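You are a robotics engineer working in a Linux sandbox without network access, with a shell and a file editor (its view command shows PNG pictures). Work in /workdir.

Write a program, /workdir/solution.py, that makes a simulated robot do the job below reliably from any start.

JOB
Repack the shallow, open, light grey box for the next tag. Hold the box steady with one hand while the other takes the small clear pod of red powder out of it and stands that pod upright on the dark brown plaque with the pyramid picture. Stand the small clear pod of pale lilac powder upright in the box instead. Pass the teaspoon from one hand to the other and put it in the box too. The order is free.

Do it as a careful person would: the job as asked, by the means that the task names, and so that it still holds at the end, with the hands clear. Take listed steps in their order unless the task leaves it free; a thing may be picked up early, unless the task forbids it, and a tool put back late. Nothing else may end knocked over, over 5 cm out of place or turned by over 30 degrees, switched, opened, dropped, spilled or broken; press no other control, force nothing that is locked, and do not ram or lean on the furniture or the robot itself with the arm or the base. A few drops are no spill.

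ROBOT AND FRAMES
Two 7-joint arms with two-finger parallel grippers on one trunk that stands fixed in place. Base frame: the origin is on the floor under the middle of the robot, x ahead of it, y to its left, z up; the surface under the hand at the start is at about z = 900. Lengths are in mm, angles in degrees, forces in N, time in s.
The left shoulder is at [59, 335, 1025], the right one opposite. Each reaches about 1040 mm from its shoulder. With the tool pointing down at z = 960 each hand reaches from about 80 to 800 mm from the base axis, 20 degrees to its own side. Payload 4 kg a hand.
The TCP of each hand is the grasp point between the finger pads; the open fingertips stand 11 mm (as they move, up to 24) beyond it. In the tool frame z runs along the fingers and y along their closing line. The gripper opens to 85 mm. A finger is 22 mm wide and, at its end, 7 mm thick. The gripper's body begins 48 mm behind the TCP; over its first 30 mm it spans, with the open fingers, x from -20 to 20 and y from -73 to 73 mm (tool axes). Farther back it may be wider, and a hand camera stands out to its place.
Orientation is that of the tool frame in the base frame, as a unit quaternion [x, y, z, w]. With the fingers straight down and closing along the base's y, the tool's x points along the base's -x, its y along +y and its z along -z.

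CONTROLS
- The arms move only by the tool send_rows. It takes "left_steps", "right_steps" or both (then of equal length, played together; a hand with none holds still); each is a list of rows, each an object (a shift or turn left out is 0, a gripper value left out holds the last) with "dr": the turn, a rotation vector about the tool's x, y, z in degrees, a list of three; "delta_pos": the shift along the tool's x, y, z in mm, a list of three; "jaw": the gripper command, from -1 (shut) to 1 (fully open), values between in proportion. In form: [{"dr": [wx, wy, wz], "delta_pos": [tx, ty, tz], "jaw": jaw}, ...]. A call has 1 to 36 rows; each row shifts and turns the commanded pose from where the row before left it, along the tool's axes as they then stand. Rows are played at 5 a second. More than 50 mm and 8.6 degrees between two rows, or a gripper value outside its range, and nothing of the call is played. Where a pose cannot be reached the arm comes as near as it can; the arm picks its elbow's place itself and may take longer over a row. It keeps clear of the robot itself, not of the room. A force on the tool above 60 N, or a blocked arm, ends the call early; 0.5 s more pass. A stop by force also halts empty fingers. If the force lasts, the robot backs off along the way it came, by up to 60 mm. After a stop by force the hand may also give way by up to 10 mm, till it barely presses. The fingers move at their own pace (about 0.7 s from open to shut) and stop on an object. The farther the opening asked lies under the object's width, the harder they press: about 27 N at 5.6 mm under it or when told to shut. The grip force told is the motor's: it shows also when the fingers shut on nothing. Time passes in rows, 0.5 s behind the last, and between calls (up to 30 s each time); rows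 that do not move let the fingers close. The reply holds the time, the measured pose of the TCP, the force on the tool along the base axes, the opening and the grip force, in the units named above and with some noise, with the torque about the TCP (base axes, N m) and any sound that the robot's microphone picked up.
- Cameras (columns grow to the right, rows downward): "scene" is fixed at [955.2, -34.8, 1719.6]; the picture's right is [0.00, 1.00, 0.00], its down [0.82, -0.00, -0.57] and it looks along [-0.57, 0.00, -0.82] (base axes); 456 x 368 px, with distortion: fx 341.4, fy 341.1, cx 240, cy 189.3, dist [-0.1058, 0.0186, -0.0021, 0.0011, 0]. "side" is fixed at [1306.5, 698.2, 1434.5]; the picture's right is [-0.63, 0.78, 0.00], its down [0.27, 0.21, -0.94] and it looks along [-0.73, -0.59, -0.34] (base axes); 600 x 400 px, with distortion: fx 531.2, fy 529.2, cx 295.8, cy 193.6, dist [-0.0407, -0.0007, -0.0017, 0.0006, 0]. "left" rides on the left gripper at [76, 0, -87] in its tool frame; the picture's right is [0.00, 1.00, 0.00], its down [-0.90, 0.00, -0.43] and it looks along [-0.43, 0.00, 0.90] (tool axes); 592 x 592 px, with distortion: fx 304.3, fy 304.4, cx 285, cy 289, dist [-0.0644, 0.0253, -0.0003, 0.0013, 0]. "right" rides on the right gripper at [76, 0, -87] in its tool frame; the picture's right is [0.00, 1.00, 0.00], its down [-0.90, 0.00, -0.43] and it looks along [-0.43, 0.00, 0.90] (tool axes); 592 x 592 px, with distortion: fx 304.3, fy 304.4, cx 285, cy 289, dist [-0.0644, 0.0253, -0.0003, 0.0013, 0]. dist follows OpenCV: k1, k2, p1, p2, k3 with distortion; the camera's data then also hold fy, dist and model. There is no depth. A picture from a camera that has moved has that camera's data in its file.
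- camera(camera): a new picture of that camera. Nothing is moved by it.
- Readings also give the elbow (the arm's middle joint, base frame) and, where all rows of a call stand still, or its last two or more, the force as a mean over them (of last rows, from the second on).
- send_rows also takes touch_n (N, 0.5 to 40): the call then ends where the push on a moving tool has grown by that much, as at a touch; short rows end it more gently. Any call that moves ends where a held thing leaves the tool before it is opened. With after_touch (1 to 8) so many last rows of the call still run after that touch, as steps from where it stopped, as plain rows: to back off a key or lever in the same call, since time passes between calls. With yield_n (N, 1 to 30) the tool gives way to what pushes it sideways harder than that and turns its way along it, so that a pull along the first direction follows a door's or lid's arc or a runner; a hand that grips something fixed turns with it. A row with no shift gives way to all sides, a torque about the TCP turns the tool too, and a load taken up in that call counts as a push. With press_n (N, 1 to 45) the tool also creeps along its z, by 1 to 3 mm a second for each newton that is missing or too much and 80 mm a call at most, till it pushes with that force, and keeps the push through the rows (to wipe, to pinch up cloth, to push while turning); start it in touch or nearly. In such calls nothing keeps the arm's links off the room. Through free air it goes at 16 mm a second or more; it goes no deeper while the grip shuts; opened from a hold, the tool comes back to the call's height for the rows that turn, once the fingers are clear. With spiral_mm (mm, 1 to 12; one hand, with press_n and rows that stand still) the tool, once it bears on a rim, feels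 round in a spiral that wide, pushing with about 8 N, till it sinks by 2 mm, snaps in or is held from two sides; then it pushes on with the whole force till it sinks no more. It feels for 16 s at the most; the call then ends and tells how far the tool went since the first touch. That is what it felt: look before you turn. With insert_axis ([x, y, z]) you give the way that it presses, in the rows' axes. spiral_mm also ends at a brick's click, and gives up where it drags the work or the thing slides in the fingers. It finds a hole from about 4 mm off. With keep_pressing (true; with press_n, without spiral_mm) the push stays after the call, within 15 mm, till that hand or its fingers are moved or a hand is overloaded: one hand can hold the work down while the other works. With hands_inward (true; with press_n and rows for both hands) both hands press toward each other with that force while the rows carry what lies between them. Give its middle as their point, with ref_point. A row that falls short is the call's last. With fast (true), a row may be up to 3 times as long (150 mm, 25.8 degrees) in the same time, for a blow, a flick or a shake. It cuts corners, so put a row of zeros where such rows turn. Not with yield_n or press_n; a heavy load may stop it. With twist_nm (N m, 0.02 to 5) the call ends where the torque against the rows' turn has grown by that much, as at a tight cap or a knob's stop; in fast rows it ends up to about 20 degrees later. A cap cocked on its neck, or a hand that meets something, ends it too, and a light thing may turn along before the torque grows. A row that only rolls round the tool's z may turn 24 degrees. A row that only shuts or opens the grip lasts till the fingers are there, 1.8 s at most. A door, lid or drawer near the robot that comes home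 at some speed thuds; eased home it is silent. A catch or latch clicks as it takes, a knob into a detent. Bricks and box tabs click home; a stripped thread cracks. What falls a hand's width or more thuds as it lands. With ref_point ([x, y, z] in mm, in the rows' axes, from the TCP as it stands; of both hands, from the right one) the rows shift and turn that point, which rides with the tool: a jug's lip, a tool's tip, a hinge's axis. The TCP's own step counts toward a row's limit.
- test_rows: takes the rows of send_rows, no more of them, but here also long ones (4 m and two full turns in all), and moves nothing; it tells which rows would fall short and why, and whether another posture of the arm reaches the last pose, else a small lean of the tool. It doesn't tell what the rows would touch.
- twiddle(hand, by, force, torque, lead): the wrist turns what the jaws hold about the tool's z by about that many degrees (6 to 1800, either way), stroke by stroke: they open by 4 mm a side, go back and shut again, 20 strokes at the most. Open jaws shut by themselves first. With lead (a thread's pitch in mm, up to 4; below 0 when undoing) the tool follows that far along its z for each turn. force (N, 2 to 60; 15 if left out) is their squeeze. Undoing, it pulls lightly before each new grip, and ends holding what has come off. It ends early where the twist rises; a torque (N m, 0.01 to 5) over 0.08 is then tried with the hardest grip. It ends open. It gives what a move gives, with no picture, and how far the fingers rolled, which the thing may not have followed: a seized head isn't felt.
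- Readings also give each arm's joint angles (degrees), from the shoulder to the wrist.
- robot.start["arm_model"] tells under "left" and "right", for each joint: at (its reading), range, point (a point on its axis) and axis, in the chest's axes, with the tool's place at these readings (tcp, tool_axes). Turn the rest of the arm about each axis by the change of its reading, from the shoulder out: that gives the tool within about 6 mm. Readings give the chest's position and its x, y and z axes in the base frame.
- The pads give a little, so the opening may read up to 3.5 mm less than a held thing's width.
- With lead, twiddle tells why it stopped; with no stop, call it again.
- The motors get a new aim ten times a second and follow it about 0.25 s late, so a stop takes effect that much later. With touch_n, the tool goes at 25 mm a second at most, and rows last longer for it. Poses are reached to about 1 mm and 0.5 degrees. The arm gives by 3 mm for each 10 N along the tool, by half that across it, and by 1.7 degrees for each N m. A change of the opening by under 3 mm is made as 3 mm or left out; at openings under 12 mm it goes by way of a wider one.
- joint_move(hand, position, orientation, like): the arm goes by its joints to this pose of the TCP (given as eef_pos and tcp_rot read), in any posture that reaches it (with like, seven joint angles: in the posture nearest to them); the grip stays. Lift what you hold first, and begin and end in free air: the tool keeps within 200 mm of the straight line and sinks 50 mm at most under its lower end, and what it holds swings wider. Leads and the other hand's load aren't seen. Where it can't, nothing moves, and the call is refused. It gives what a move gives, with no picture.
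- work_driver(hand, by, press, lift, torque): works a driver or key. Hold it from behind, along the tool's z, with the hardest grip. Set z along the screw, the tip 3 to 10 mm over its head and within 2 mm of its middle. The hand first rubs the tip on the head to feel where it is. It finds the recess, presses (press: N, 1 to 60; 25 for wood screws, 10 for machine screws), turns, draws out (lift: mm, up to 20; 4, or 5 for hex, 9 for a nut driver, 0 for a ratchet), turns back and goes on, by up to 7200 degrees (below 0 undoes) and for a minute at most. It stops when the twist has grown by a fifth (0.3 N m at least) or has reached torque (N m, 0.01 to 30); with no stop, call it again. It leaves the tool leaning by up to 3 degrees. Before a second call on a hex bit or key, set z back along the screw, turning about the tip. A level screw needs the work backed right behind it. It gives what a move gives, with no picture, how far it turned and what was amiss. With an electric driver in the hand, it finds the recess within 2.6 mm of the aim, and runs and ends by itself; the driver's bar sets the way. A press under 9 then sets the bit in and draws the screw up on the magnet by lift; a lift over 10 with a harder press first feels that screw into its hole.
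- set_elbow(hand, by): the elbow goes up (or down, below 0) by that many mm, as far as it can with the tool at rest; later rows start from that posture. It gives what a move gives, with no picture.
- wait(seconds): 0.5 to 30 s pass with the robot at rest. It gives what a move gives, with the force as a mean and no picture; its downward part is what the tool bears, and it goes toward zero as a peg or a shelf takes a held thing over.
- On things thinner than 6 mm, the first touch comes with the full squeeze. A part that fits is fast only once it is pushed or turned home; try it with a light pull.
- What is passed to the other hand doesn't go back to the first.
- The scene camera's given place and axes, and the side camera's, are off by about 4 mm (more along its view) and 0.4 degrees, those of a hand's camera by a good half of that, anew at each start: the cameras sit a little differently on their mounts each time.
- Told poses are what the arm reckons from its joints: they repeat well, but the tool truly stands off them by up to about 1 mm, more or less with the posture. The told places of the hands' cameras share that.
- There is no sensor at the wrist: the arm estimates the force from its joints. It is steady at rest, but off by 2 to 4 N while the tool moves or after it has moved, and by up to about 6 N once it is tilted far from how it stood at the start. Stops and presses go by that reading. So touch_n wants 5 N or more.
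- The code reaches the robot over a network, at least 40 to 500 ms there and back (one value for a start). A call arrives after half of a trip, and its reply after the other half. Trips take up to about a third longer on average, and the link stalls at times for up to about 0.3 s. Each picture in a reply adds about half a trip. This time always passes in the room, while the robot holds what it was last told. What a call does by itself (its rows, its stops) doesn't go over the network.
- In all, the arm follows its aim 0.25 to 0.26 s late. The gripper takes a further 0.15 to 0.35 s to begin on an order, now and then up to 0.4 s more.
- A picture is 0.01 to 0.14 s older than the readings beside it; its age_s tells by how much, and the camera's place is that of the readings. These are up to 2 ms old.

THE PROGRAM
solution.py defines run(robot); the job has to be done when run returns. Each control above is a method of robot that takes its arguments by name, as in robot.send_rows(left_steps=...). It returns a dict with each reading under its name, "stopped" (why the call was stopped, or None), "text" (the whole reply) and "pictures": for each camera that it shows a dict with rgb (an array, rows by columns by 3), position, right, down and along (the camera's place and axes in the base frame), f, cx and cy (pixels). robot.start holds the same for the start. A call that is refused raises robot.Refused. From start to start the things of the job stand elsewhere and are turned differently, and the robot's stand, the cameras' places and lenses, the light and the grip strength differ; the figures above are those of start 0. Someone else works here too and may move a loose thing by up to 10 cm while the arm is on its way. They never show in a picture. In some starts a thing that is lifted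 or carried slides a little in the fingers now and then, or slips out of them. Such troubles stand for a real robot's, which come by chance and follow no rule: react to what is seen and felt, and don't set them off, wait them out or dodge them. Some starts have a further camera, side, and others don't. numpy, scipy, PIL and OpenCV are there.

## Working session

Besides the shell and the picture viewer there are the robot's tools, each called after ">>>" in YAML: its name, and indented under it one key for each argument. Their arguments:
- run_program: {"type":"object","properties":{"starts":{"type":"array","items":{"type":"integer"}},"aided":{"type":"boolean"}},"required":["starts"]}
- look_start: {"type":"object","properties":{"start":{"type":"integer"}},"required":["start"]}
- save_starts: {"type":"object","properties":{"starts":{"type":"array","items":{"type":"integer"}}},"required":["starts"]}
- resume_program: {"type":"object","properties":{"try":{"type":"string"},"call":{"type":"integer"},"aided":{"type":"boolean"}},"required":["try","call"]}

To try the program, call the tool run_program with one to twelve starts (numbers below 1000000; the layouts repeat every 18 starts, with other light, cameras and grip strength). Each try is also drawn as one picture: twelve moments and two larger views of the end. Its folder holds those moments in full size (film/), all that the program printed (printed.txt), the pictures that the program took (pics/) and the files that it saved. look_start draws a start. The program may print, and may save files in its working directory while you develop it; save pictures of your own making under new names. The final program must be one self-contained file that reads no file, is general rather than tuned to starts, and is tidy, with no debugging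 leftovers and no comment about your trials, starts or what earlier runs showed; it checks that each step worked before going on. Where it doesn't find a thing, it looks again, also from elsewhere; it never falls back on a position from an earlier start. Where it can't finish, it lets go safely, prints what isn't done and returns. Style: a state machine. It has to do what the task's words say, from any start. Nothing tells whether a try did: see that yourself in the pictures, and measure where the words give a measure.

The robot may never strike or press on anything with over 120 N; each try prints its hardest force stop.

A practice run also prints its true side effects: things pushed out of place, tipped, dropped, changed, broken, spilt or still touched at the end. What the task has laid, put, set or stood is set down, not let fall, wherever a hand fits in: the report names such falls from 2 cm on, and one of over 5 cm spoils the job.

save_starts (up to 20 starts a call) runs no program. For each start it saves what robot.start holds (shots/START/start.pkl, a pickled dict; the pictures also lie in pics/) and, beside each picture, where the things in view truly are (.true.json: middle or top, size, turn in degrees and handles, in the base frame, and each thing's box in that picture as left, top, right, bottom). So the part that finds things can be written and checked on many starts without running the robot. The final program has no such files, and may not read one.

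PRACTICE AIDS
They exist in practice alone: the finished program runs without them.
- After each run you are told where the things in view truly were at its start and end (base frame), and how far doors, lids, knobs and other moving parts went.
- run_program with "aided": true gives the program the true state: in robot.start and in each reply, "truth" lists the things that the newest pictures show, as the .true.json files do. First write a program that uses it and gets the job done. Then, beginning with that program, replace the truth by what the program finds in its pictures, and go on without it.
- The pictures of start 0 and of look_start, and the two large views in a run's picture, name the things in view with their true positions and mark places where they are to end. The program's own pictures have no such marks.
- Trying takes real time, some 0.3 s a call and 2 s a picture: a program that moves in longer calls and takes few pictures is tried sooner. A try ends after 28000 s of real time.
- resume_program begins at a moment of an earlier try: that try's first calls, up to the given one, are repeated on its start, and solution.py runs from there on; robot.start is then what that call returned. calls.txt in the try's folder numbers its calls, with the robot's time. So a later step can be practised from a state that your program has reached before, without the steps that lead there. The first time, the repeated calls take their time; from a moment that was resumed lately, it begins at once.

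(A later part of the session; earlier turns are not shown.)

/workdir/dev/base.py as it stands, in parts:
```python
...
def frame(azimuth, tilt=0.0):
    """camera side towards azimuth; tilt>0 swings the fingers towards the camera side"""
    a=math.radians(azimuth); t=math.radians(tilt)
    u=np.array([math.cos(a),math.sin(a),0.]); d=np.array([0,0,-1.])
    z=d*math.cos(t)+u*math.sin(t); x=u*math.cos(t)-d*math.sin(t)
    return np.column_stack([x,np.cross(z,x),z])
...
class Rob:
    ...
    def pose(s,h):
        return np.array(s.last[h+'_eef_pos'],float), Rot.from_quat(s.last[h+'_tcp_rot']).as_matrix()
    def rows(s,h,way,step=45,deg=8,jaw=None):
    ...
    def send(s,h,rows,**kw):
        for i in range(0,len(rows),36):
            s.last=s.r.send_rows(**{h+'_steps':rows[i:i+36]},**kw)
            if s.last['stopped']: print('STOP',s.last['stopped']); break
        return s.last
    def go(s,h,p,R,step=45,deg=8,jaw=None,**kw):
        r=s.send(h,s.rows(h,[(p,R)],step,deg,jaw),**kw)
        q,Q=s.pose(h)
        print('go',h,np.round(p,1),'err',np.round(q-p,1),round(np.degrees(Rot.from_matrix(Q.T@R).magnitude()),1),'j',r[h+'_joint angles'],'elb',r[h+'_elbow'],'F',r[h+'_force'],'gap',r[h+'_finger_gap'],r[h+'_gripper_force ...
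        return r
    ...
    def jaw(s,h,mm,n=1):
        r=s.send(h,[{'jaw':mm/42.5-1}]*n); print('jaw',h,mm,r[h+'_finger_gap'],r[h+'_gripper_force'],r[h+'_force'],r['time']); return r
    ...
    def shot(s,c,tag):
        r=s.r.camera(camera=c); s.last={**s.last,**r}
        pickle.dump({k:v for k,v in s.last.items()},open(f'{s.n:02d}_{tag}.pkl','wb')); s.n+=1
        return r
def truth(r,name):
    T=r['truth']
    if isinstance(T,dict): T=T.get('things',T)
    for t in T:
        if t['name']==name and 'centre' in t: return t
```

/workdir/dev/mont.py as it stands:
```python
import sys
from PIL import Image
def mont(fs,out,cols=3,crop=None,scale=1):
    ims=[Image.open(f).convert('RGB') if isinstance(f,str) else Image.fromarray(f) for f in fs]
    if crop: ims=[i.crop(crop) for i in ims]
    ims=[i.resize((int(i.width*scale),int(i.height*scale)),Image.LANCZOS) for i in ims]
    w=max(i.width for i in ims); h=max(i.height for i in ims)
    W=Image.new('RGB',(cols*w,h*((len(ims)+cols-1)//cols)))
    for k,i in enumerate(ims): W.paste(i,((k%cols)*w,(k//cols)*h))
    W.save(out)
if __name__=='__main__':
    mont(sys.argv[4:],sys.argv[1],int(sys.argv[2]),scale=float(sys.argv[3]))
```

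View /workdir/pics/m.png

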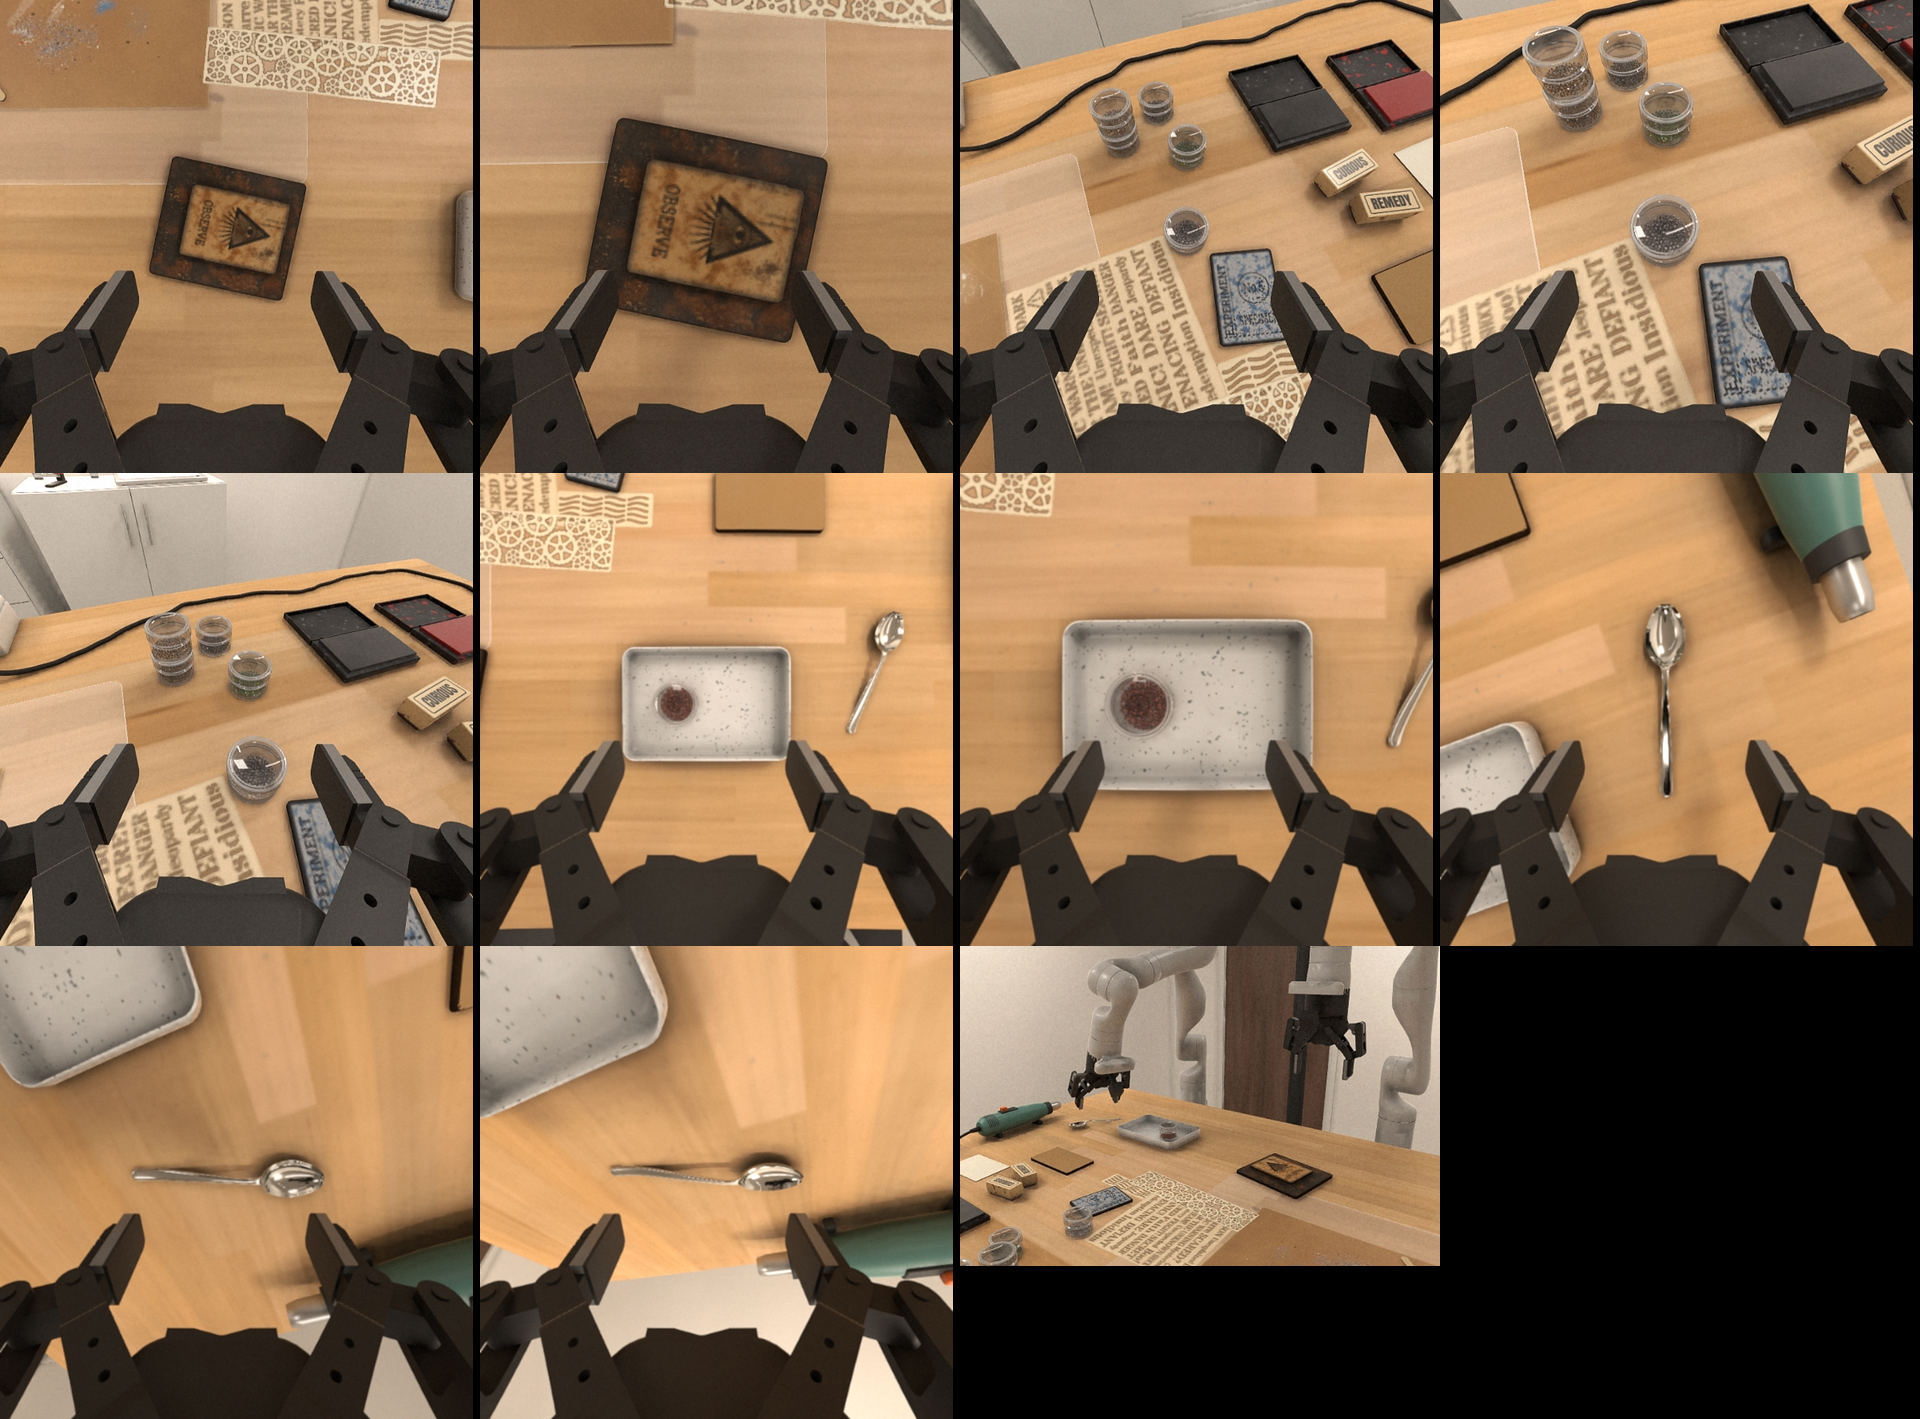

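```bash
cd /workdir; python3 - <<'E'
import sys; sys.path.insert(0,'dev')
from mont import *
import numpy as np
P='runs/002_start6/pics/'
def c(f,b,s): 
    i=Image.open(P+f).convert('RGB').crop(b); return np.array(i.resize((int(i.width*s),int(i.height*s)),Image.LANCZOS))
import os; print(sorted(os.listdir(P)))
fs=sorted(f for f in os.listdir(P) if f.endswith('png') and not f.startswith('000'))
mont([c(fs[3],(90,20,390,340),2.2),c(fs[4],(160,160,400,420),2.7),c(fs[8],(150,240,420,340),3),c(fs[9],(150,240,420,340),3)],'pics/m.png',2)
E
```

```text
['000_left.json', '000_left.png', '000_right.json', '000_right.png', '000_scene.json', '000_scene.png', '000_side.json', '000_side.png', '005_left.json', '005_left.png', '007_left.json', '007_left.png', '010_left.json', '010_left.png', '012_left.json', '012_left.png', '014_left.json', '014_left.png', '018_right.json', '018_right.png', '020_right.json', '020_right.png', '022_right.json', '022_right.png', '025_right.json', '025_right.png', '027_right.json', '027_right.png', '028_side.json', '028_side.png']
```

View /workdir/pics/m.png

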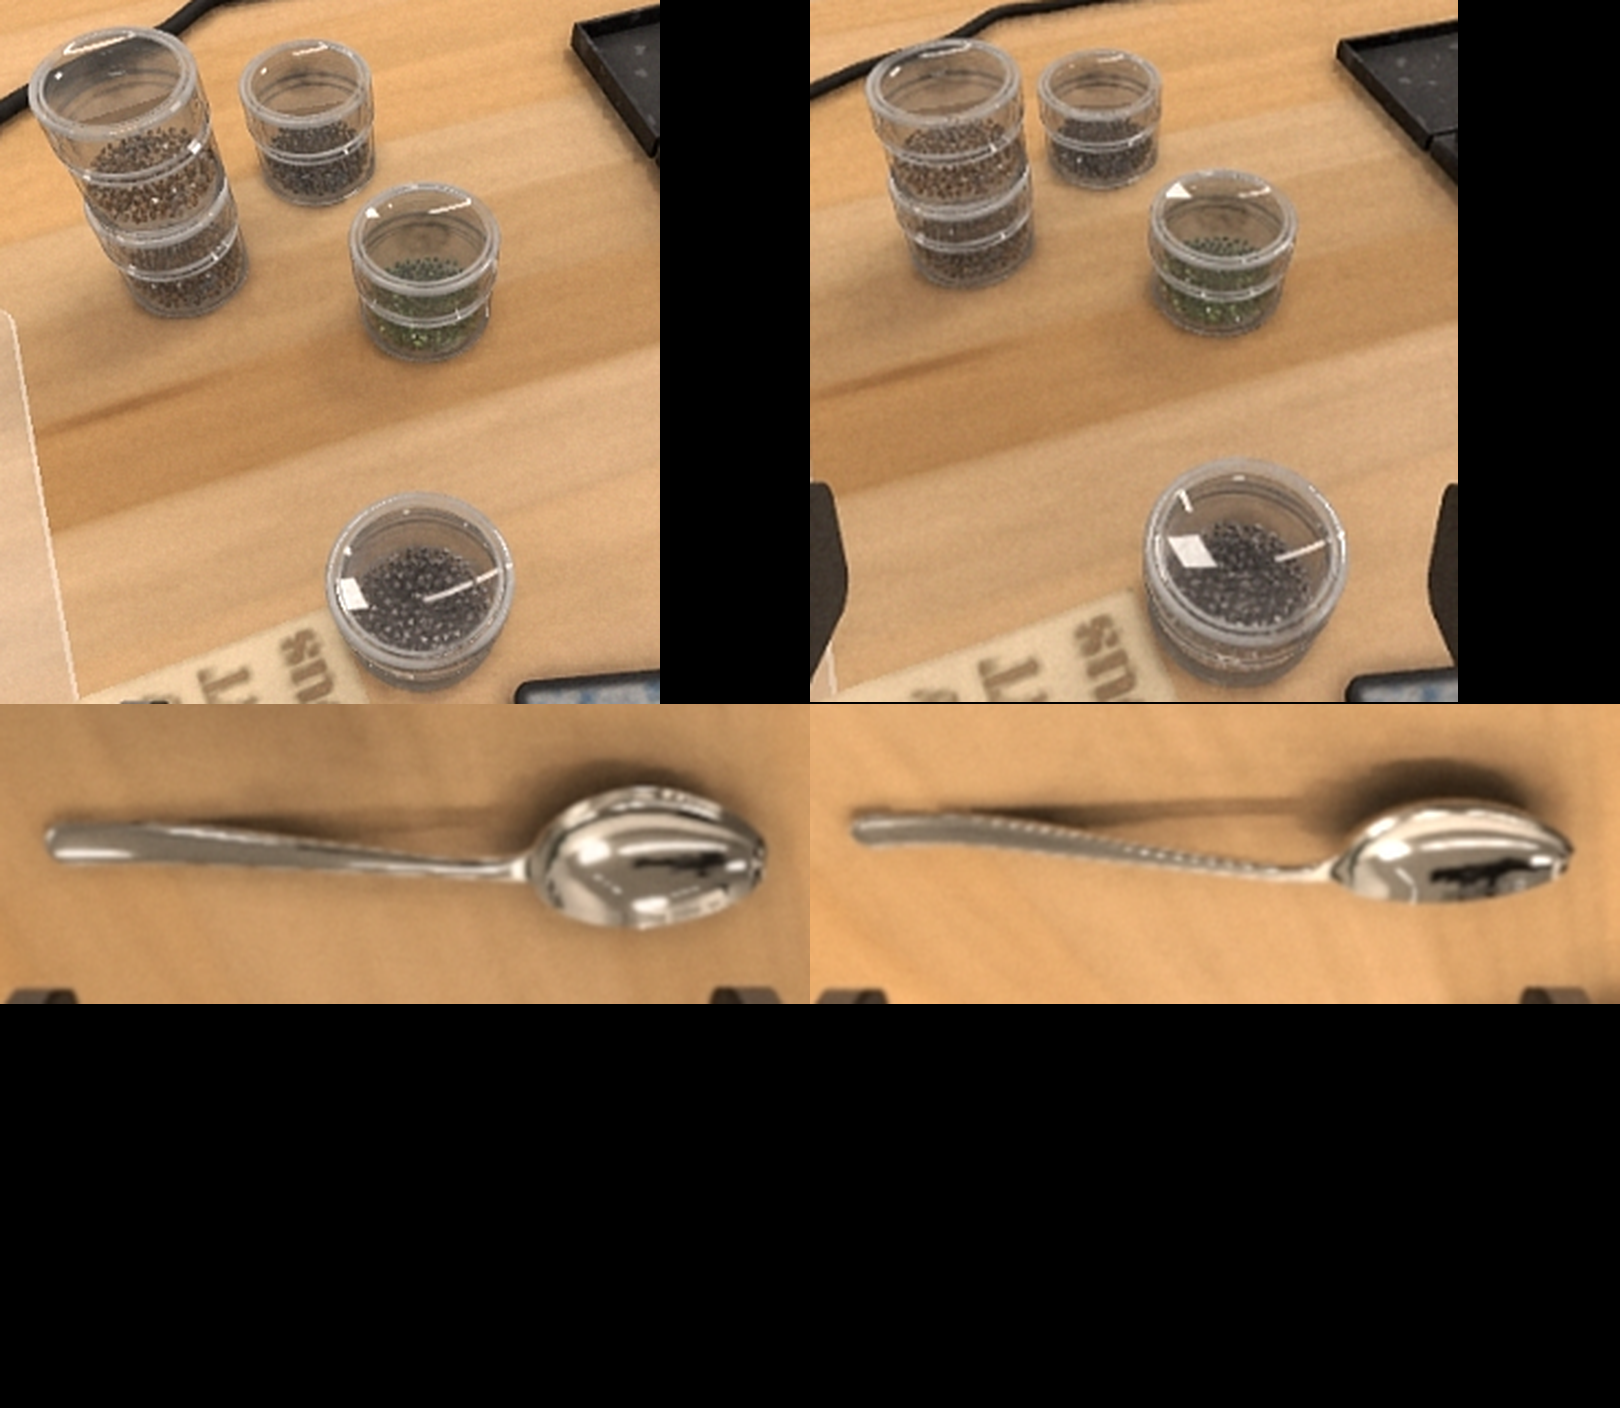

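```bash
cd /workdir; cat > dev/cam.py <<'E'
import numpy as np, cv2, json, pickle
from PIL import Image
def load(png):
    d=json.load(open(png[:-4]+'.json'))
    for k in ('position','right','down','along','dist'):
        if k in d: d[k]=np.array(d[k],float)
    d['rgb']=np.array(Image.open(png).convert('RGB')); return d
def project(c,P):
    d=np.asarray(P,float)-c['position']; z=d@c['along']; x=d@c['right']/z; y=d@c['down']/z
    k1,k2,p1,p2,k3=c['dist']; r=x*x+y*y; g=1+k1*r+k2*r*r+k3*r**3
    return np.stack([c['cx']+c['f']*(x*g+2*p1*x*y+p2*(r+2*x*x)), c['cy']+c['fy']*(y*g+p1*(r+2*y*y)+2*p2*x*y)],-1)
def ray(c,uv):
    K=np.array([[c['f'],0,c['cx']],[0,c['fy'],c['cy']],[0,0,1]])
    n=cv2.undistortPoints(np.array(uv,float).reshape(-1,1,2),K,np.array(c['dist'])).reshape(-1,2)
    return n[:,:1]*c['right']+n[:,1:]*c['down']+c['along']
def onplane(c,uv,z):
    r=ray(c,uv); return c['position']+r*((z-c['position'][2])/r[:,2:])
def slab(c,o,u,v,nu,nv,res):
    a=(np.arange(nu)-nu/2)*res; b=(np.arange(nv)-nv/2)*res
    P=np.array(o,float)+a[None,:,None]*np.array(u)+b[:,None,None]*np.array(v)
    m=project(c,P).astype(np.float32); return cv2.remap(c['rgb'],m[...,0],m[...,1],cv2.INTER_CUBIC)
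E
python3 - <<'E'
import sys; sys.path.insert(0,'dev')
from cam import *; from mont import mont
P='runs/002_start6/pics/'
a=np.radians(-20); u=np.array([np.cos(a),np.sin(a),0]); v=np.array([-u[1],u[0],0])
def grid(im,res,step=10):
    im=im.copy(); h,w=im.shape[:2]
    for k in range(-20,21):
        x=int(w/2+k*step/res); y=int(h/2+k*step/res)
        if 0<=x<w: im[::4,x]=(255,0,0) if k==0 else (0,0,255)
        if 0<=y<h: im[y,::4]=(255,0,0) if k==0 else (0,0,255)
    return im
ims=[grid(slab(load(P+'022_right.png'),[533,-292,908],u,v,1100,300,.15),.15)]
for f in ('025_right.png','027_right.png'):
    ims.append(grid(slab(load(P+f),[533,-292,900],u,[0,0,-1],1100,300,.15),.15))
a=np.radians(168); u=np.array([np.cos(a),np.sin(a),0]); v=np.array([-u[1],u[0],0])
mont(ims,'pics/m.png',1)
mont([grid(slab(load(P+'007_left.png'),[515,218,z],u,-v,600,600,.3),.3) for z in (907,914)]+[grid(slab(load(P+'018_right.png'),[500,-110,922],[0,1,0],[1,0,0],640,600,.3),.3)],'pics/m2.png',3)
E
```

```text
(no output)
```

View /workdir/pics/m.png

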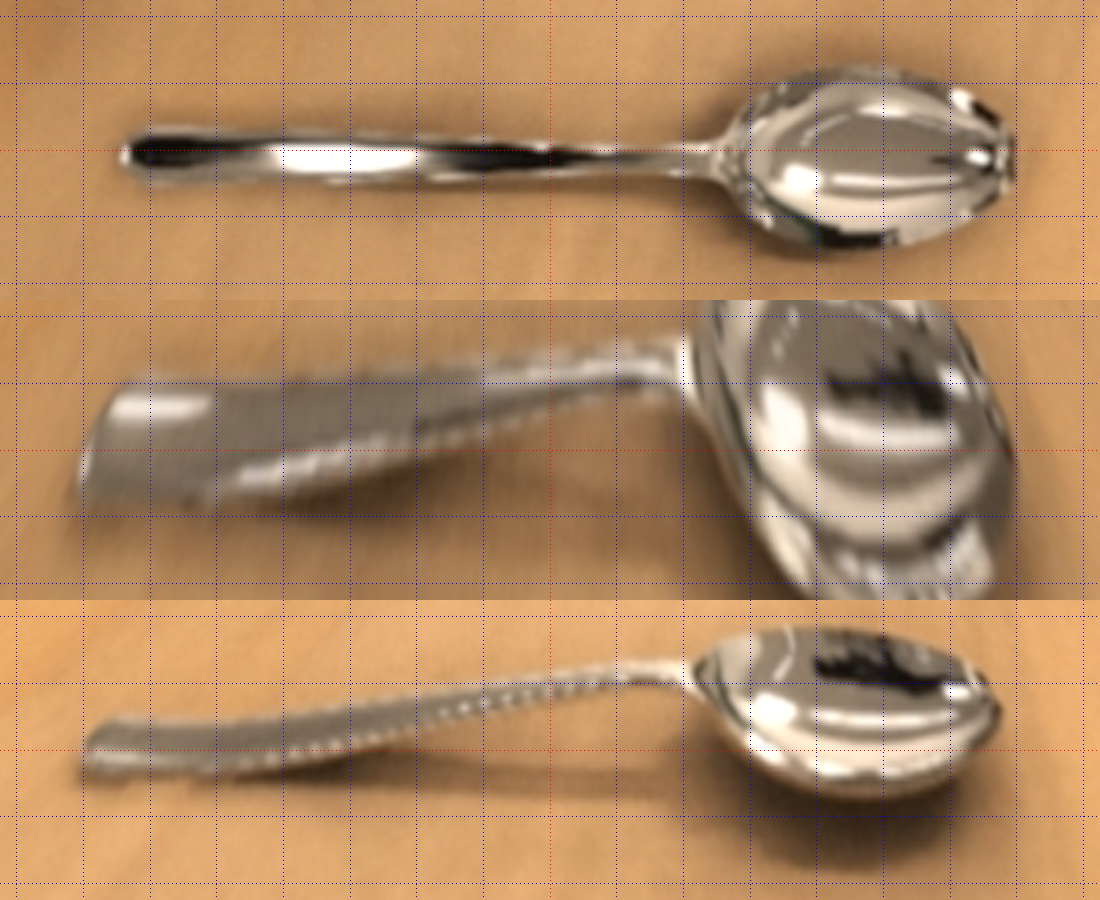

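View /workdir/pics/m2.png

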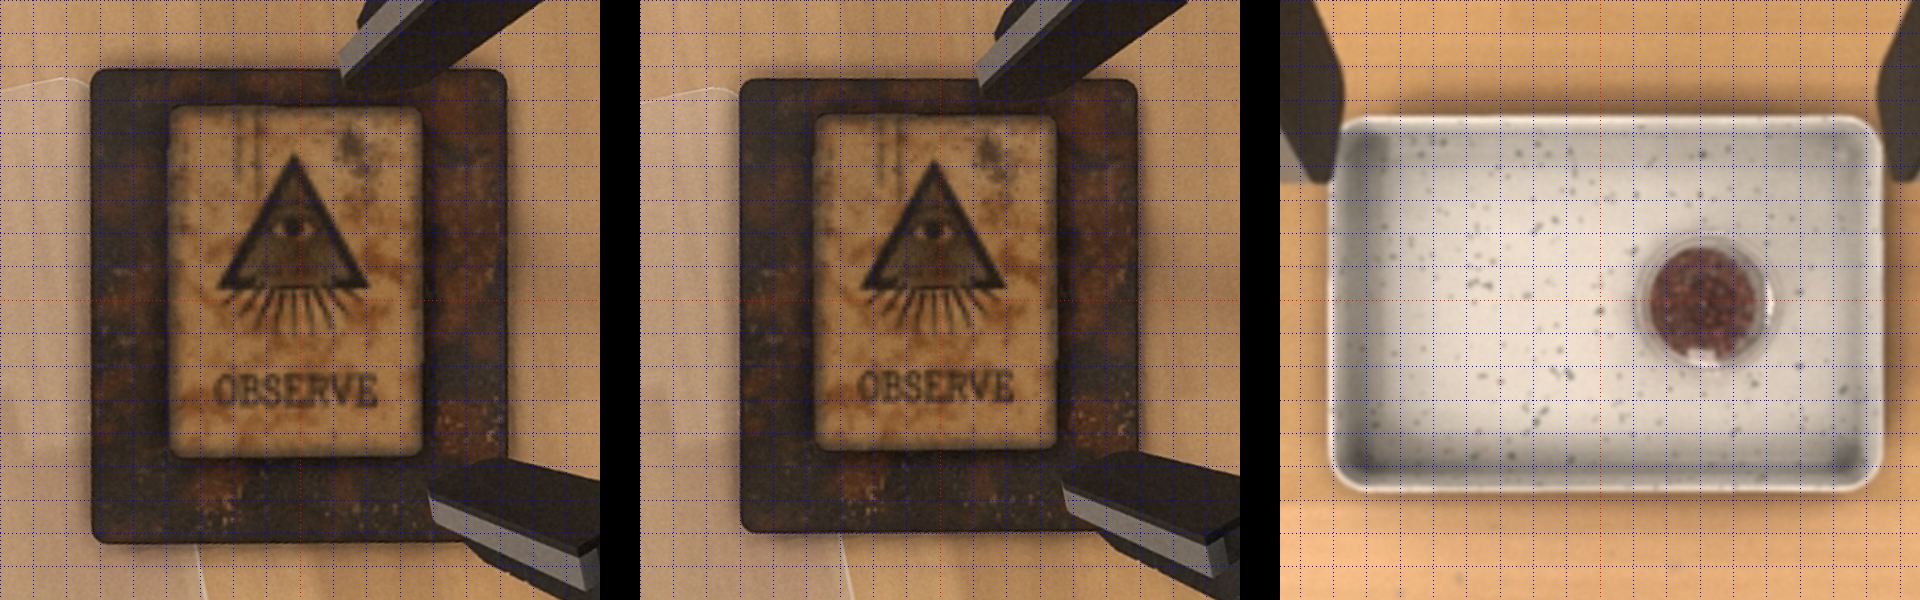

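```bash
cd /workdir; cat >> dev/base.py <<'E'
def tip(gap): return math.sqrt(57.15**2-(gap/2-5)**2)-32.1
def head(a): return np.array([math.cos(math.radians(a)),math.sin(math.radians(a)),0])
def swing(b,h,p,az0,t0,az,t,**kw):
    p0,_=b.pose(h); n=max(1,math.ceil(max(abs(az-az0),abs(t-t0))/20))
    way=[(p0+(np.array(p)-p0)*k/n,frame(az0+(az-az0)*k/n,t0+(t-t0)*k/n)) for k in range(1,n+1)]
    b.send(h,b.rows(h,way,jaw=kw.get('jaw'))); return b.go(h,p,frame(az,t))
def show(b,*names,cam='scene'):
    r=b.shot(cam,'x')
    for n in names: print('   T',truth(r,n))
E
cat > dev/e2.py <<'E'
def run(robot):
    b=Rob(robot); Z=np.array([0,0,1.])
    tray=np.array(truth(robot.start,'powder tray')['centre']); sp=truth(robot.start,'teaspoon'); pl=np.array(truth(robot.start,'rust plaque')['centre'])
    lil=tray+[365,152,3]; red=tray+[0,30,0]
    q=Rot.from_matrix(frame(0,0)).as_quat().tolist()
    b.last=robot.joint_move(hand='left',position=[420,300,1130],orientation=q,like=[5,10,0,85,0,85,0]); print(b.last['text'])
    b.last=robot.joint_move(hand='right',position=[420,-300,1130],orientation=q,like=[-5,10,0,85,0,85,0]); print(b.last['text'])
    # hold
    R=frame(0,30); P=np.array([tray[0]-15,tray[1]-83,907+24.5*.866+5.5])
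    b.go('right',P+[0,0,50],R,jaw=30/42.5-1)
    b.go('right',P,R,touch_n=6)
    b.shot('right','prehold')
    b.jaw('right',0); show(b,'powder tray',cam='right'); print(b.last['right_force'],b.last['right_moment'])
    # red
    R=frame(-90,25); G=np.array([red[0],red[1],904+22])+R[:,2]*(12-22.6)
    swing(b,'left',G+[0,0,80],0,0,-90,25,jaw=64/42.5-1); b.shot('left','red')
    b.go('left',G,R,touch_n=6); b.shot('left','red')
    b.jaw('left',0); b.shot('left','red'); b.shot('side','side')
    b.go('left',G+[0,0,30],R,step=15); show(b,'red powder jar','red powder lid','powder tray')
    D=np.array([pl[0],pl[1],914+22])+R[:,2]*(12-22.6)
    b.go('left',D+[0,0,20],R,step=25)
    r=b.go('left',D-[0,0,6],R,step=2,touch_n=5); print(r['text'])
    b.jaw('left',70); p,_=b.pose('left'); b.go('left',p+[0,0,80],R); show(b,'red powder jar','red powder lid','powder tray',cam='left')
    b.jaw('right',30); b.go('right',P+[0,0,80],frame(0,30)); b.go('right',[400,-350,1100],frame(0,0))
    # lilac
    R=frame(-20,42); G=np.array([lil[0],lil[1],900+22])+R[:,2]*(12-22.6)
    swing(b,'left',G+[0,0,70],-90,25,-20,42,jaw=1); b.shot('left','lil')
    b.go('left',G,R,touch_n=6); b.shot('left','lil'); b.jaw('left',0); b.shot('left','lil')
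    b.go('left',G+[0,0,32],R,step=15); show(b,'lilac powder jar','lilac powder lid')
    D=np.array([tray[0]+22,tray[1]-20,904+22])+R[:,2]*(12-22.6)
    b.go('left',D+[0,0,28],R,step=25); b.shot('left','lil')
    r=b.go('left',D-[0,0,6],R,step=2,touch_n=5)
    b.jaw('left',60); p,_=b.pose('left'); b.go('left',p+[0,0,80],R); show(b,'lilac powder jar','lilac powder lid','powder tray',cam='left')
    swing(b,'left',[420,200,1100],-20,42,90,-20,jaw=30/42.5-1)
    # spoon
    az=sp['yaw']; R=frame(az,0); G=np.array(sp['centre'])+head(az)*6; G[2]=902+24.8
    swing(b,'right',G+[0,0,60],0,0,az,0,jaw=26/42.5-1); b.shot('right','sp')
    b.go('right',G,R,touch_n=6); b.shot('right','sp'); b.jaw('right',0); b.shot('right','sp')
    b.go('right',G+[0,0,40],R,step=15); show(b,'teaspoon',cam='right')
    H=np.array([tray[0]-130,-60,970.])
    swing(b,'right',H,az,0,-90,0); show(b,'teaspoon',cam='right')
    R=frame(90,-34); S=H+[0,52,0]; S[2]=H[2]-26.8+1.5
    G=S+R[:,2]*(12-24.8)
    b.go('left',G-R[:,2]*60,R); b.shot('left','pass')
    b.go('left',G,R,step=10,touch_n=6); b.shot('left','pass'); b.shot('side','side'); b.shot('scene','scene')
    b.jaw('left',0); show(b,'teaspoon',cam='left'); print(b.last['text'])
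    b.jaw('right',30); b.go('right',H+[0,-20,60],frame(-90,0)); show(b,'teaspoon',cam='right'); b.go('right',[400,-350,1100],frame(-90,0)); show(b,'teaspoon',cam='left')
    R=frame(90,-25); D=np.array([tray[0]-27,tray[1]+46,904+24.8*.906+4.6])
    b.go('left',D+[0,0,35],R,step=25); show(b,'teaspoon',cam='left')
    b.go('left',D-[0,0,4],R,step=2,touch_n=5); show(b,'teaspoon',cam='left'); b.shot('side','side')
    b.jaw('left',24); p,_=b.pose('left'); b.go('left',p+[0,0,100],R); show(b,'teaspoon','powder tray',cam='left')
E
cat dev/base.py dev/e2.py > solution.py
```

```text
(no output)
```

>>> run_program:
  starts: [6]
  aided: true

```text
start 6: the program ran to its end; ended at 104 s after 75 calls; force stops 0; side effects: none; picture: runs/003_start6/film.png
truly, at the start (base frame, mm): powder tray middle [500.0, -110.0, 911.0], turned -90.0 degrees; red powder jar middle [500.0, -80.0, 918.0], turned -90.0 degrees; rust plaque middle [515.0, 218.0, 907.0], turned 168.0 degrees; lilac powder jar middle [865.0, 42.0, 914.0], turned 160.0 degrees; powder tray top [500.0, -110.0, 904.0], turned -90.0 degrees; teaspoon middle [533.0, -292.0, 907.0], turned -20.0 degrees; red powder lid middle [500.0, -80.0, 929.0], turned -90.0 degrees; long board middle [725.0, -180.0, 903.0], turned -90.0 degrees; heat tool middle [665.0, -425.0, 928.0], turned -90.0 degrees; heat tool switch middle [700.0, -425.0, 961.0], slid to 0.0 (shut 0.0, open 12.0); wave stencil middle [719.0, 4.0, 900.0], its own corners [[701.0, 60.0, 901.0], [697.0, -50.0, 900.0], [737.0, -51.0, 900.0], [741.0, 59.0, 901.0]], 100% lying open
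truly, at the end (base frame, mm): powder tray middle [501.0, -108.0, 911.0], turned -90.0 degrees; red powder jar middle [516.0, 218.0, 928.0], turned -90.0 degrees; rust plaque middle [515.0, 218.0, 907.0], turned 168.0 degrees; lilac powder jar middle [522.0, -130.0, 918.0], turned 160.0 degrees; powder tray top [501.0, -108.0, 904.0], turned -90.0 degrees; teaspoon middle [474.0, -115.0, 911.0], turned -90.0 degrees; lilac powder lid middle [522.0, -130.0, 929.0], turned 160.0 degrees; wave stencil middle [719.0, 4.0, 900.0], its own corners [[701.0, 60.0, 901.0], [697.0, -50.0, 900.0], [737.0, -51.0, 900.0], [741.0, 59.0, 901.0]], 100% lying open; red powder lid middle [516.0, 218.0, 939.0], turned -90.0 degrees; long board middle [725.0, -180.0, 903.0], turned -90.0 degrees; gear stencil middle [688.0, 118.0, 901.0], its own corners [[667.0, 245.0, 902.0], [647.0, -4.0, 900.0], [709.0, -9.0, 901.0], [729.0, 240.0, 902.0]], 100% lying open; heat tool middle [665.0, -425.0, 928.0], turned -90.0 degrees; heat tool switch middle [700.0, -425.0, 961.0], slid to 0.0 (shut 0.0, open 12.0); blue art tile middle [788.0, 7.0, 902.0], turned -105.0 degrees; remedy word stamp middle [820.0, -168.0, 912.0], turned -103.0 degrees; word stencil middle [784.0, 146.0, 901.0], its own corners [[692.0, 229.0, 901.0], [698.0, 57.0, 900.0], [876.0, 64.0, 900.0], [870.0, 236.0, 901.0]], 100% lying open
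truly, parts that move: heat tool switch slides from 0 (shut) to 12 (open) mm: 0 at the start, 0 to 0 on the way, 0 at the end
] 0.3 j [68.2, 22.0, 54.1, 118.7, -64.9, 57.5, -65.7] elb [128.1, 182.0, 1413.2] F [-0.7, 2.2, 0.5] gap 30.4 0.1 t 87.9 []
jaw left 0 8.8 28.8 [-0.1, 2.6, 0.4] 89.8
   T {'name': 'teaspoon', 'centre': [370.0, -55.0, 951.0], 'size': [140.0, 29.0, 14.0], 'yaw': -90.0, 'tilt': 2, 'foot_top_z': [944.0, 959.0], 'handles': [[370.0, -35.0, 951.0]]}
taken
jaw right 30 30.1 0.1 [0.1, 0.0, -0.3] 91.0
go right [ 370.  -80. 1030.] err [-0.4 -0.3 -0.2] 0.2 j [53.8, 13.5, 19.3, 94.5, -4.8, 72.8, -123.5] elb [124.1, -252.0, 1433.1] F [-0.2, -0.3, 0.8] gap 30.1 0.0 t 91.9 []
   T {'name': 'teaspoon', 'centre': [370.0, -55.0, 951.0], 'size': [140.0, 29.0, 14.0], 'yaw': -90.0, 'tilt': 2, 'foot_top_z': [944.0, 959.0], 'handles': [[370.0, -35.0, 951.0]]}
go right [ 400 -350 1100] err [-0.7  1.3  0.8] 0.2 j [27.8, 3.5, 33.8, 93.3, -2.0, 83.9, -83.8] elb [89.0, -322.2, 1444.9] F [0.7, -0.4, -0.3] gap 30.1 0.1 t 94.7 []
   T {'name': 'teaspoon', 'centre': [370.0, -54.0, 951.0], 'size': [140.0, 29.0, 14.0], 'yaw': -90.0, 'tilt': 2, 'foot_top_z': [943.0, 959.0], 'handles': [[370.0, -35.0, 951.0]]}
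go left [473.  -64.  966.1] err [-0.3  0.  -0.6] 0.4 j [64.4, 37.4, 53.9, 88.8, -58.3, 69.8, -85.4] elb [179.1, 99.1, 1356.1] F [-0.4, 1.2, 0.3] gap 8.8 28.5 t 96.5 []
   T {'name': 'teaspoon', 'centre': [472.0, -116.0, 953.0], 'size': [140.0, 29.0, 14.0], 'yaw': -90.0, 'tilt': 9, 'foot_top_z': [935.0, 972.0], 'handles': [[472.0, -97.0, 956.0]]}
STOP stopped in row 20 (left hand): the force on the tool changed by as much as was asked; the commanded pose now lies on the row's line, as far along as the tool got
go left [473.  -64.  927.1] err [-0.2 -0.6  3.4] 0.3 j [63.2, 39.8, 51.7, 91.5, -60.9, 66.4, -82.5] elb [190.0, 89.9, 1345.1] F [-0.6, 1.2, 3.0] gap 8.8 29.1 t 101.5 []
   T {'name': 'teaspoon', 'centre': [473.0, -117.0, 918.0], 'size': [140.0, 29.0, 14.0], 'yaw': -90.0, 'tilt': 9, 'foot_top_z': [900.0, 936.0], 'handles': [[473.0, -97.0, 921.0]]}
jaw left 24 24.0 0.1 [-0.5, 1.2, 2.5] 103.0
go left [ 472.9  -64.6 1030.4] err [-0.2  0.   0.5] 0.3 j [64.8, 33.7, 55.5, 81.3, -53.0, 76.7, -93.6] elb [169.1, 118.9, 1372.0] F [-0.5, 1.9, -0.1] gap 24.0 0.1 t 104.2 []
   T {'name': 'teaspoon', 'centre': [474.0, -115.0, 911.0], 'size': [140.0, 29.0, 14.0], 'yaw': -90.0, 'tilt': 0, 'foot_top_z': [904.0, 918.0], 'handles': [[474.0, -96.0, 911.0]]}
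   T {'name': 'powder tray', 'centre': [501.0, -108.0, 911.0], 'size': [170.0, 115.0, 22.0], 'yaw': -90.0, 'tilt': 0, 'foot_top_z': [900.0, 922.0]}
```

```bash
cd /workdir; grep -E "^(go|jaw|STOP|   T|time|left_joint|right_joint)" runs/003_start6/printed.txt | sed -e "s/'size': \[[^]]*\], //; s/elb \[[^]]*\]//; s/'name': //" | cut -c1-170 | head -84; python3 dev/mont.py pics/m.png 6 0.54 $(ls runs/003_start6/pics/*.png | grep -v 000_)
```

```text
time: 8.4
left_joint angles: [8.5, 6.3, 4.8, 84.3, -0.7, 89.4, -3.7]
right_joint angles: [-20.8, 15.7, -55.2, 82.8, 12.8, 88.2, 146.1]
time: 16.7
left_joint angles: [8.5, 6.3, 4.8, 84.3, -0.7, 89.4, -3.7]
right_joint angles: [-1.5, 6.8, -7.2, 84.0, 1.0, 89.5, -5.8]
go right [ 485.  -193.   983.7] err [-0.1 -0.1  0.8] 0.4 j [26.3, 7.0, -0.1, 120.2, 27.7, 28.0, -48.2]  F [0.5, -0.3, -1.6] gap 29.6 0.0 t 18.5 []
go right [ 485.  -193.   933.7] err [ 0.1  0.8 -0.4] 0.1 j [31.2, 12.7, 5.1, 125.2, 39.0, 19.0, -60.9]  F [1.0, 0.6, -1.2] gap 29.6 0.0 t 21.1 []
jaw right 0 2.9 23.3 [1.1, 0.9, -1.1] 22.6
   T {'powder tray', 'centre': [500.0, -108.0, 911.0], 'yaw': -90.0, 'tilt': 0, 'foot_top_z': [900.0, 922.0]}
go left [ 500.   -75.5 1015.6] err [-0.2 -0.7  0.5] 0.3 j [18.6, 33.3, -23.5, 74.7, -8.2, 59.2, 56.2]  F [0.0, 1.6, 0.8] gap 64.3 0.0 t 26.9 []
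go left [500.  -75.5 935.6] err [-0.4  0.3 -0.2] 0.3 j [17.9, 37.8, -23.8, 83.0, -7.9, 47.1, 59.2]  F [-0.8, 0.6, 0.6] gap 64.3 0.1 t 30.8 []
jaw left 0 42.4 28.6 [-2.0, 0.7, 1.0] 32.7
go left [500.  -75.5 965.6] err [0.2 0.  0.5] 0.3 j [18.0, 35.8, -23.9, 80.2, -7.9, 51.5, 57.9]  F [-0.1, 2.4, 1.0] gap 42.4 28.7 t 34.1 []
   T {'red powder jar', 'centre': [500.0, -79.0, 949.0], 'yaw': -89.0, 'tilt': 0, 'foot_top_z': [935.0, 963.0]}
   T {'red powder lid', 'centre': [500.0, -79.0, 960.0], 'yaw': -89.0, 'tilt': 0, 'foot_top_z': [954.0, 966.0]}
   T {'powder tray', 'centre': [500.0, -108.0, 911.0], 'yaw': -90.0, 'tilt': 0, 'foot_top_z': [900.0, 922.0]}
go left [515.  222.5 965.6] err [ 0.1 -1.  -2.2] 0.4 j [-22.5, 29.4, -29.1, 93.6, -13.4, 59.5, 93.7]  F [-0.9, -0.5, -1.0] gap 42.4 29.2 t 37.1 []
STOP stopped in row 11 (left hand): the force on the tool changed by as much as was asked; the commanded pose now lies on the row's line, as far along as the tool got
go left [515.  222.5 939.6] err [ 0.7 -0.3  5.6] 0.3 j [-22.3, 30.6, -28.8, 95.4, -13.0, 56.4, 94.4]  F [-1.3, 0.3, 1.6] gap 42.4 28.5 t 39.9 []
time: 39.9
left_joint angles: [-22.3, 30.6, -28.8, 95.4, -13.0, 56.4, 94.4]
right_joint angles: [31.2, 12.7, 5.1, 125.2, 38.9, 19.0, -60.9]
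jaw left 70 70.4 0.0 [-1.0, 0.1, 0.8] 41.1
go left [ 515.7  222.2 1025.1] err [0.2 0.2 0.5] 0.2 j [-22.5, 25.4, -29.4, 86.8, -13.5, 69.2, 90.3]  F [0.3, 1.5, 0.4] gap 70.4 0.1 t 42.0 []
   T {'red powder jar', 'centre': [516.0, 218.0, 928.0], 'yaw': -90.0, 'tilt': 1, 'foot_top_z': [914.0, 942.0]}
   T {'red powder lid', 'centre': [516.0, 218.0, 939.0], 'yaw': -90.0, 'tilt': 1, 'foot_top_z': [933.0, 945.0]}
   T {'powder tray', 'centre': [500.0, -108.0, 911.0], 'yaw': -90.0, 'tilt': 0, 'foot_top_z': [900.0, 922.0]}
jaw right 30 30.1 0.1 [1.8, 0.6, -2.1] 43.4
go right [ 485.  -193.  1013.7] err [-0.1 -0.2  0.2] 0.1 j [25.0, 4.6, -1.7, 116.4, 23.9, 34.1, -43.6]  F [0.3, 0.8, -0.5] gap 30.1 0.1 t 44.4 []
go right [ 400 -350 1100] err [-0.3 -0.1  0.3] 0.6 j [6.1, 3.2, 10.9, 93.2, -1.1, 83.2, 4.9]  F [0.6, -0.6, 1.0] gap 30.1 0.0 t 46.1 []
go left [858.3  44.4 999.9] err [ 0.9 -0.5 -1.2] 0.1 j [22.6, 52.1, 8.2, 48.1, -10.0, 38.4, 5.4]  F [-1.8, 1.6, 1.4] gap 85.1 0.1 t 49.8 []
go left [858.3  44.4 929.9] err [-0.2 -0.2 -0.1] 0.3 j [21.7, 54.9, 6.0, 54.9, -10.7, 28.5, 7.4]  F [-0.9, 1.4, 2.1] gap 85.1 0.0 t 53.2 []
jaw left 0 42.4 28.3 [-0.9, 1.6, 2.1] 55.3
go left [858.3  44.4 961.9] err [-0.4  1.   0.1] 0.3 j [21.8, 53.2, 6.5, 52.5, -10.3, 32.7, 6.8]  F [-1.5, 1.2, 0.7] gap 42.4 28.5 t 56.6 []
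   T {'lilac powder jar', 'centre': [865.0, 43.0, 946.0], 'yaw': 160.0, 'tilt': 0, 'foot_top_z': [931.0, 960.0]}
   T {'lilac powder lid', 'centre': [865.0, 43.0, 957.0], 'yaw': 160.0, 'tilt': 0, 'foot_top_z': [951.0, 963.0]}
go left [ 515.3 -127.6  961.9] err [ 1.5 -1.5 -1.8] 0.3 j [83.1, 36.4, 42.5, 97.2, -3.4, 17.8, -31.9]  F [-1.3, 0.9, 1.8] gap 42.4 28.2 t 60.4 []
STOP stopped in row 16 (left hand): the force on the tool changed by as much as was asked; the commanded pose now lies on the row's line, as far along as the tool got
go left [ 515.3 -127.6  927.9] err [-0.6 -0.3  6.6] 0.3 j [82.6, 38.5, 41.5, 99.3, -4.0, 13.9, -32.5]  F [1.1, -0.2, 3.9] gap 42.4 28.8 t 64.3 []
jaw left 60 60.5 0.0 [1.3, -0.1, 3.1] 65.5
go left [ 514.7 -127.9 1014.5] err [-0.4  0.9  0.3] 0.4 j [84.1, 31.3, 43.8, 93.6, -1.4, 25.2, -30.7]  F [-0.1, 0.0, 0.9] gap 60.5 0.1 t 66.5 []
   T {'lilac powder jar', 'centre': [521.0, -130.0, 918.0], 'yaw': 160.0, 'tilt': 0, 'foot_top_z': [904.0, 932.0]}
   T {'lilac powder lid', 'centre': [521.0, -130.0, 929.0], 'yaw': 160.0, 'tilt': 0, 'foot_top_z': [923.0, 935.0]}
   T {'powder tray', 'centre': [500.0, -108.0, 911.0], 'yaw': -90.0, 'tilt': 0, 'foot_top_z': [900.0, 922.0]}
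go left [ 420  200 1100] err [0.3 0.1 0.7] 0.4 j [59.2, 11.2, 68.1, 94.0, -30.5, 85.9, -77.6]  F [0.9, 2.4, 0.9] gap 30.4 0.0 t 71.5 []
go right [ 538.6 -294.1  986.8] err [ 0.6 -1.6  0.8] 0.4 j [11.3, 25.7, 11.1, 84.4, -5.0, 70.0, -19.5]  F [0.7, -0.2, -0.1] gap 25.9 0.0 t 73.8 []
go right [ 538.6 -294.1  926.8] err [-0.7  0.2 -0.3] 0.2 j [10.9, 29.5, 10.4, 90.4, -6.0, 60.9, -18.9]  F [0.9, -0.5, 0.5] gap 25.9 0.1 t 76.9 []
jaw right 0 6.1 26.8 [1.0, -0.5, 0.6] 78.2
go right [ 538.6 -294.1  966.8] err [ 0.2  0.1 -0.3] 0.2 j [11.0, 27.1, 10.7, 86.2, -5.4, 67.3, -19.4]  F [0.3, -0.7, -0.5] gap 6.1 27.5 t 79.4 []
   T {'teaspoon', 'centre': [534.0, -292.0, 947.0], 'yaw': -20.0, 'tilt': 1, 'foot_top_z': [940.0, 954.0], 'handles': [[516.0, -285.0, 947.0]]}
go right [370. -60. 970.] err [1.  0.1 1.1] 0.2 j [54.7, 18.6, 18.5, 99.4, -6.5, 63.2, -124.2]  F [0.6, -0.3, -0.4] gap 6.1 27.0 t 83.2 []
   T {'teaspoon', 'centre': [371.0, -55.0, 952.0], 'yaw': -90.0, 'tilt': 1, 'foot_top_z': [944.0, 959.0], 'handles': [[371.0, -35.0, 951.0]]}
go left [ 370.    32.7 1005.1] err [ 0.6 -0.  -0.7] 0.7 j [69.4, 14.7, 58.4, 115.1, -53.4, 61.8, -74.3]  F [-0.6, 0.5, 2.3] gap 30.4 0.0 t 84.8 []
go left [ 3.700e+02 -8.000e-01  9.553e+02] err [-0.4 -0.5 -0.4] 0.3 j [68.2, 22.0, 54.1, 118.7, -64.9, 57.5, -65.7]  F [-0.7, 2.2, 0.5] gap 30.4 0.1 t 87.9 []
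jaw left 0 8.8 28.8 [-0.1, 2.6, 0.4] 89.8
   T {'teaspoon', 'centre': [370.0, -55.0, 951.0], 'yaw': -90.0, 'tilt': 2, 'foot_top_z': [944.0, 959.0], 'handles': [[370.0, -35.0, 951.0]]}
jaw right 30 30.1 0.1 [0.1, 0.0, -0.3] 91.0
go right [ 370.  -80. 1030.] err [-0.4 -0.3 -0.2] 0.2 j [53.8, 13.5, 19.3, 94.5, -4.8, 72.8, -123.5]  F [-0.2, -0.3, 0.8] gap 30.1 0.0 t 91.9 []
   T {'teaspoon', 'centre': [370.0, -55.0, 951.0], 'yaw': -90.0, 'tilt': 2, 'foot_top_z': [944.0, 959.0], 'handles': [[370.0, -35.0, 951.0]]}
go right [ 400 -350 1100] err [-0.7  1.3  0.8] 0.2 j [27.8, 3.5, 33.8, 93.3, -2.0, 83.9, -83.8]  F [0.7, -0.4, -0.3] gap 30.1 0.1 t 94.7 []
   T {'teaspoon', 'centre': [370.0, -54.0, 951.0], 'yaw': -90.0, 'tilt': 2, 'foot_top_z': [943.0, 959.0], 'handles': [[370.0, -35.0, 951.0]]}
go left [473.  -64.  966.1] err [-0.3  0.  -0.6] 0.4 j [64.4, 37.4, 53.9, 88.8, -58.3, 69.8, -85.4]  F [-0.4, 1.2, 0.3] gap 8.8 28.5 t 96.5 []
   T {'teaspoon', 'centre': [472.0, -116.0, 953.0], 'yaw': -90.0, 'tilt': 9, 'foot_top_z': [935.0, 972.0], 'handles': [[472.0, -97.0, 956.0]]}
STOP stopped in row 20 (left hand): the force on the tool changed by as much as was asked; the commanded pose now lies on the row's line, as far along as the tool got
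go left [473.  -64.  927.1] err [-0.2 -0.6  3.4] 0.3 j [63.2, 39.8, 51.7, 91.5, -60.9, 66.4, -82.5]  F [-0.6, 1.2, 3.0] gap 8.8 29.1 t 101.5 []
   T {'teaspoon', 'centre': [473.0, -117.0, 918.0], 'yaw': -90.0, 'tilt': 9, 'foot_top_z': [900.0, 936.0], 'handles': [[473.0, -97.0, 921.0]]}
jaw left 24 24.0 0.1 [-0.5, 1.2, 2.5] 103.0
go left [ 472.9  -64.6 1030.4] err [-0.2  0.   0.5] 0.3 j [64.8, 33.7, 55.5, 81.3, -53.0, 76.7, -93.6]  F [-0.5, 1.9, -0.1] gap 24.0 0.1 t 104.2 []
   T {'teaspoon', 'centre': [474.0, -115.0, 911.0], 'yaw': -90.0, 'tilt': 0, 'foot_top_z': [904.0, 918.0], 'handles': [[474.0, -96.0, 911.0]]}
   T {'powder tray', 'centre': [501.0, -108.0, 911.0], 'yaw': -90.0, 'tilt': 0, 'foot_top_z': [900.0, 922.0]}
```

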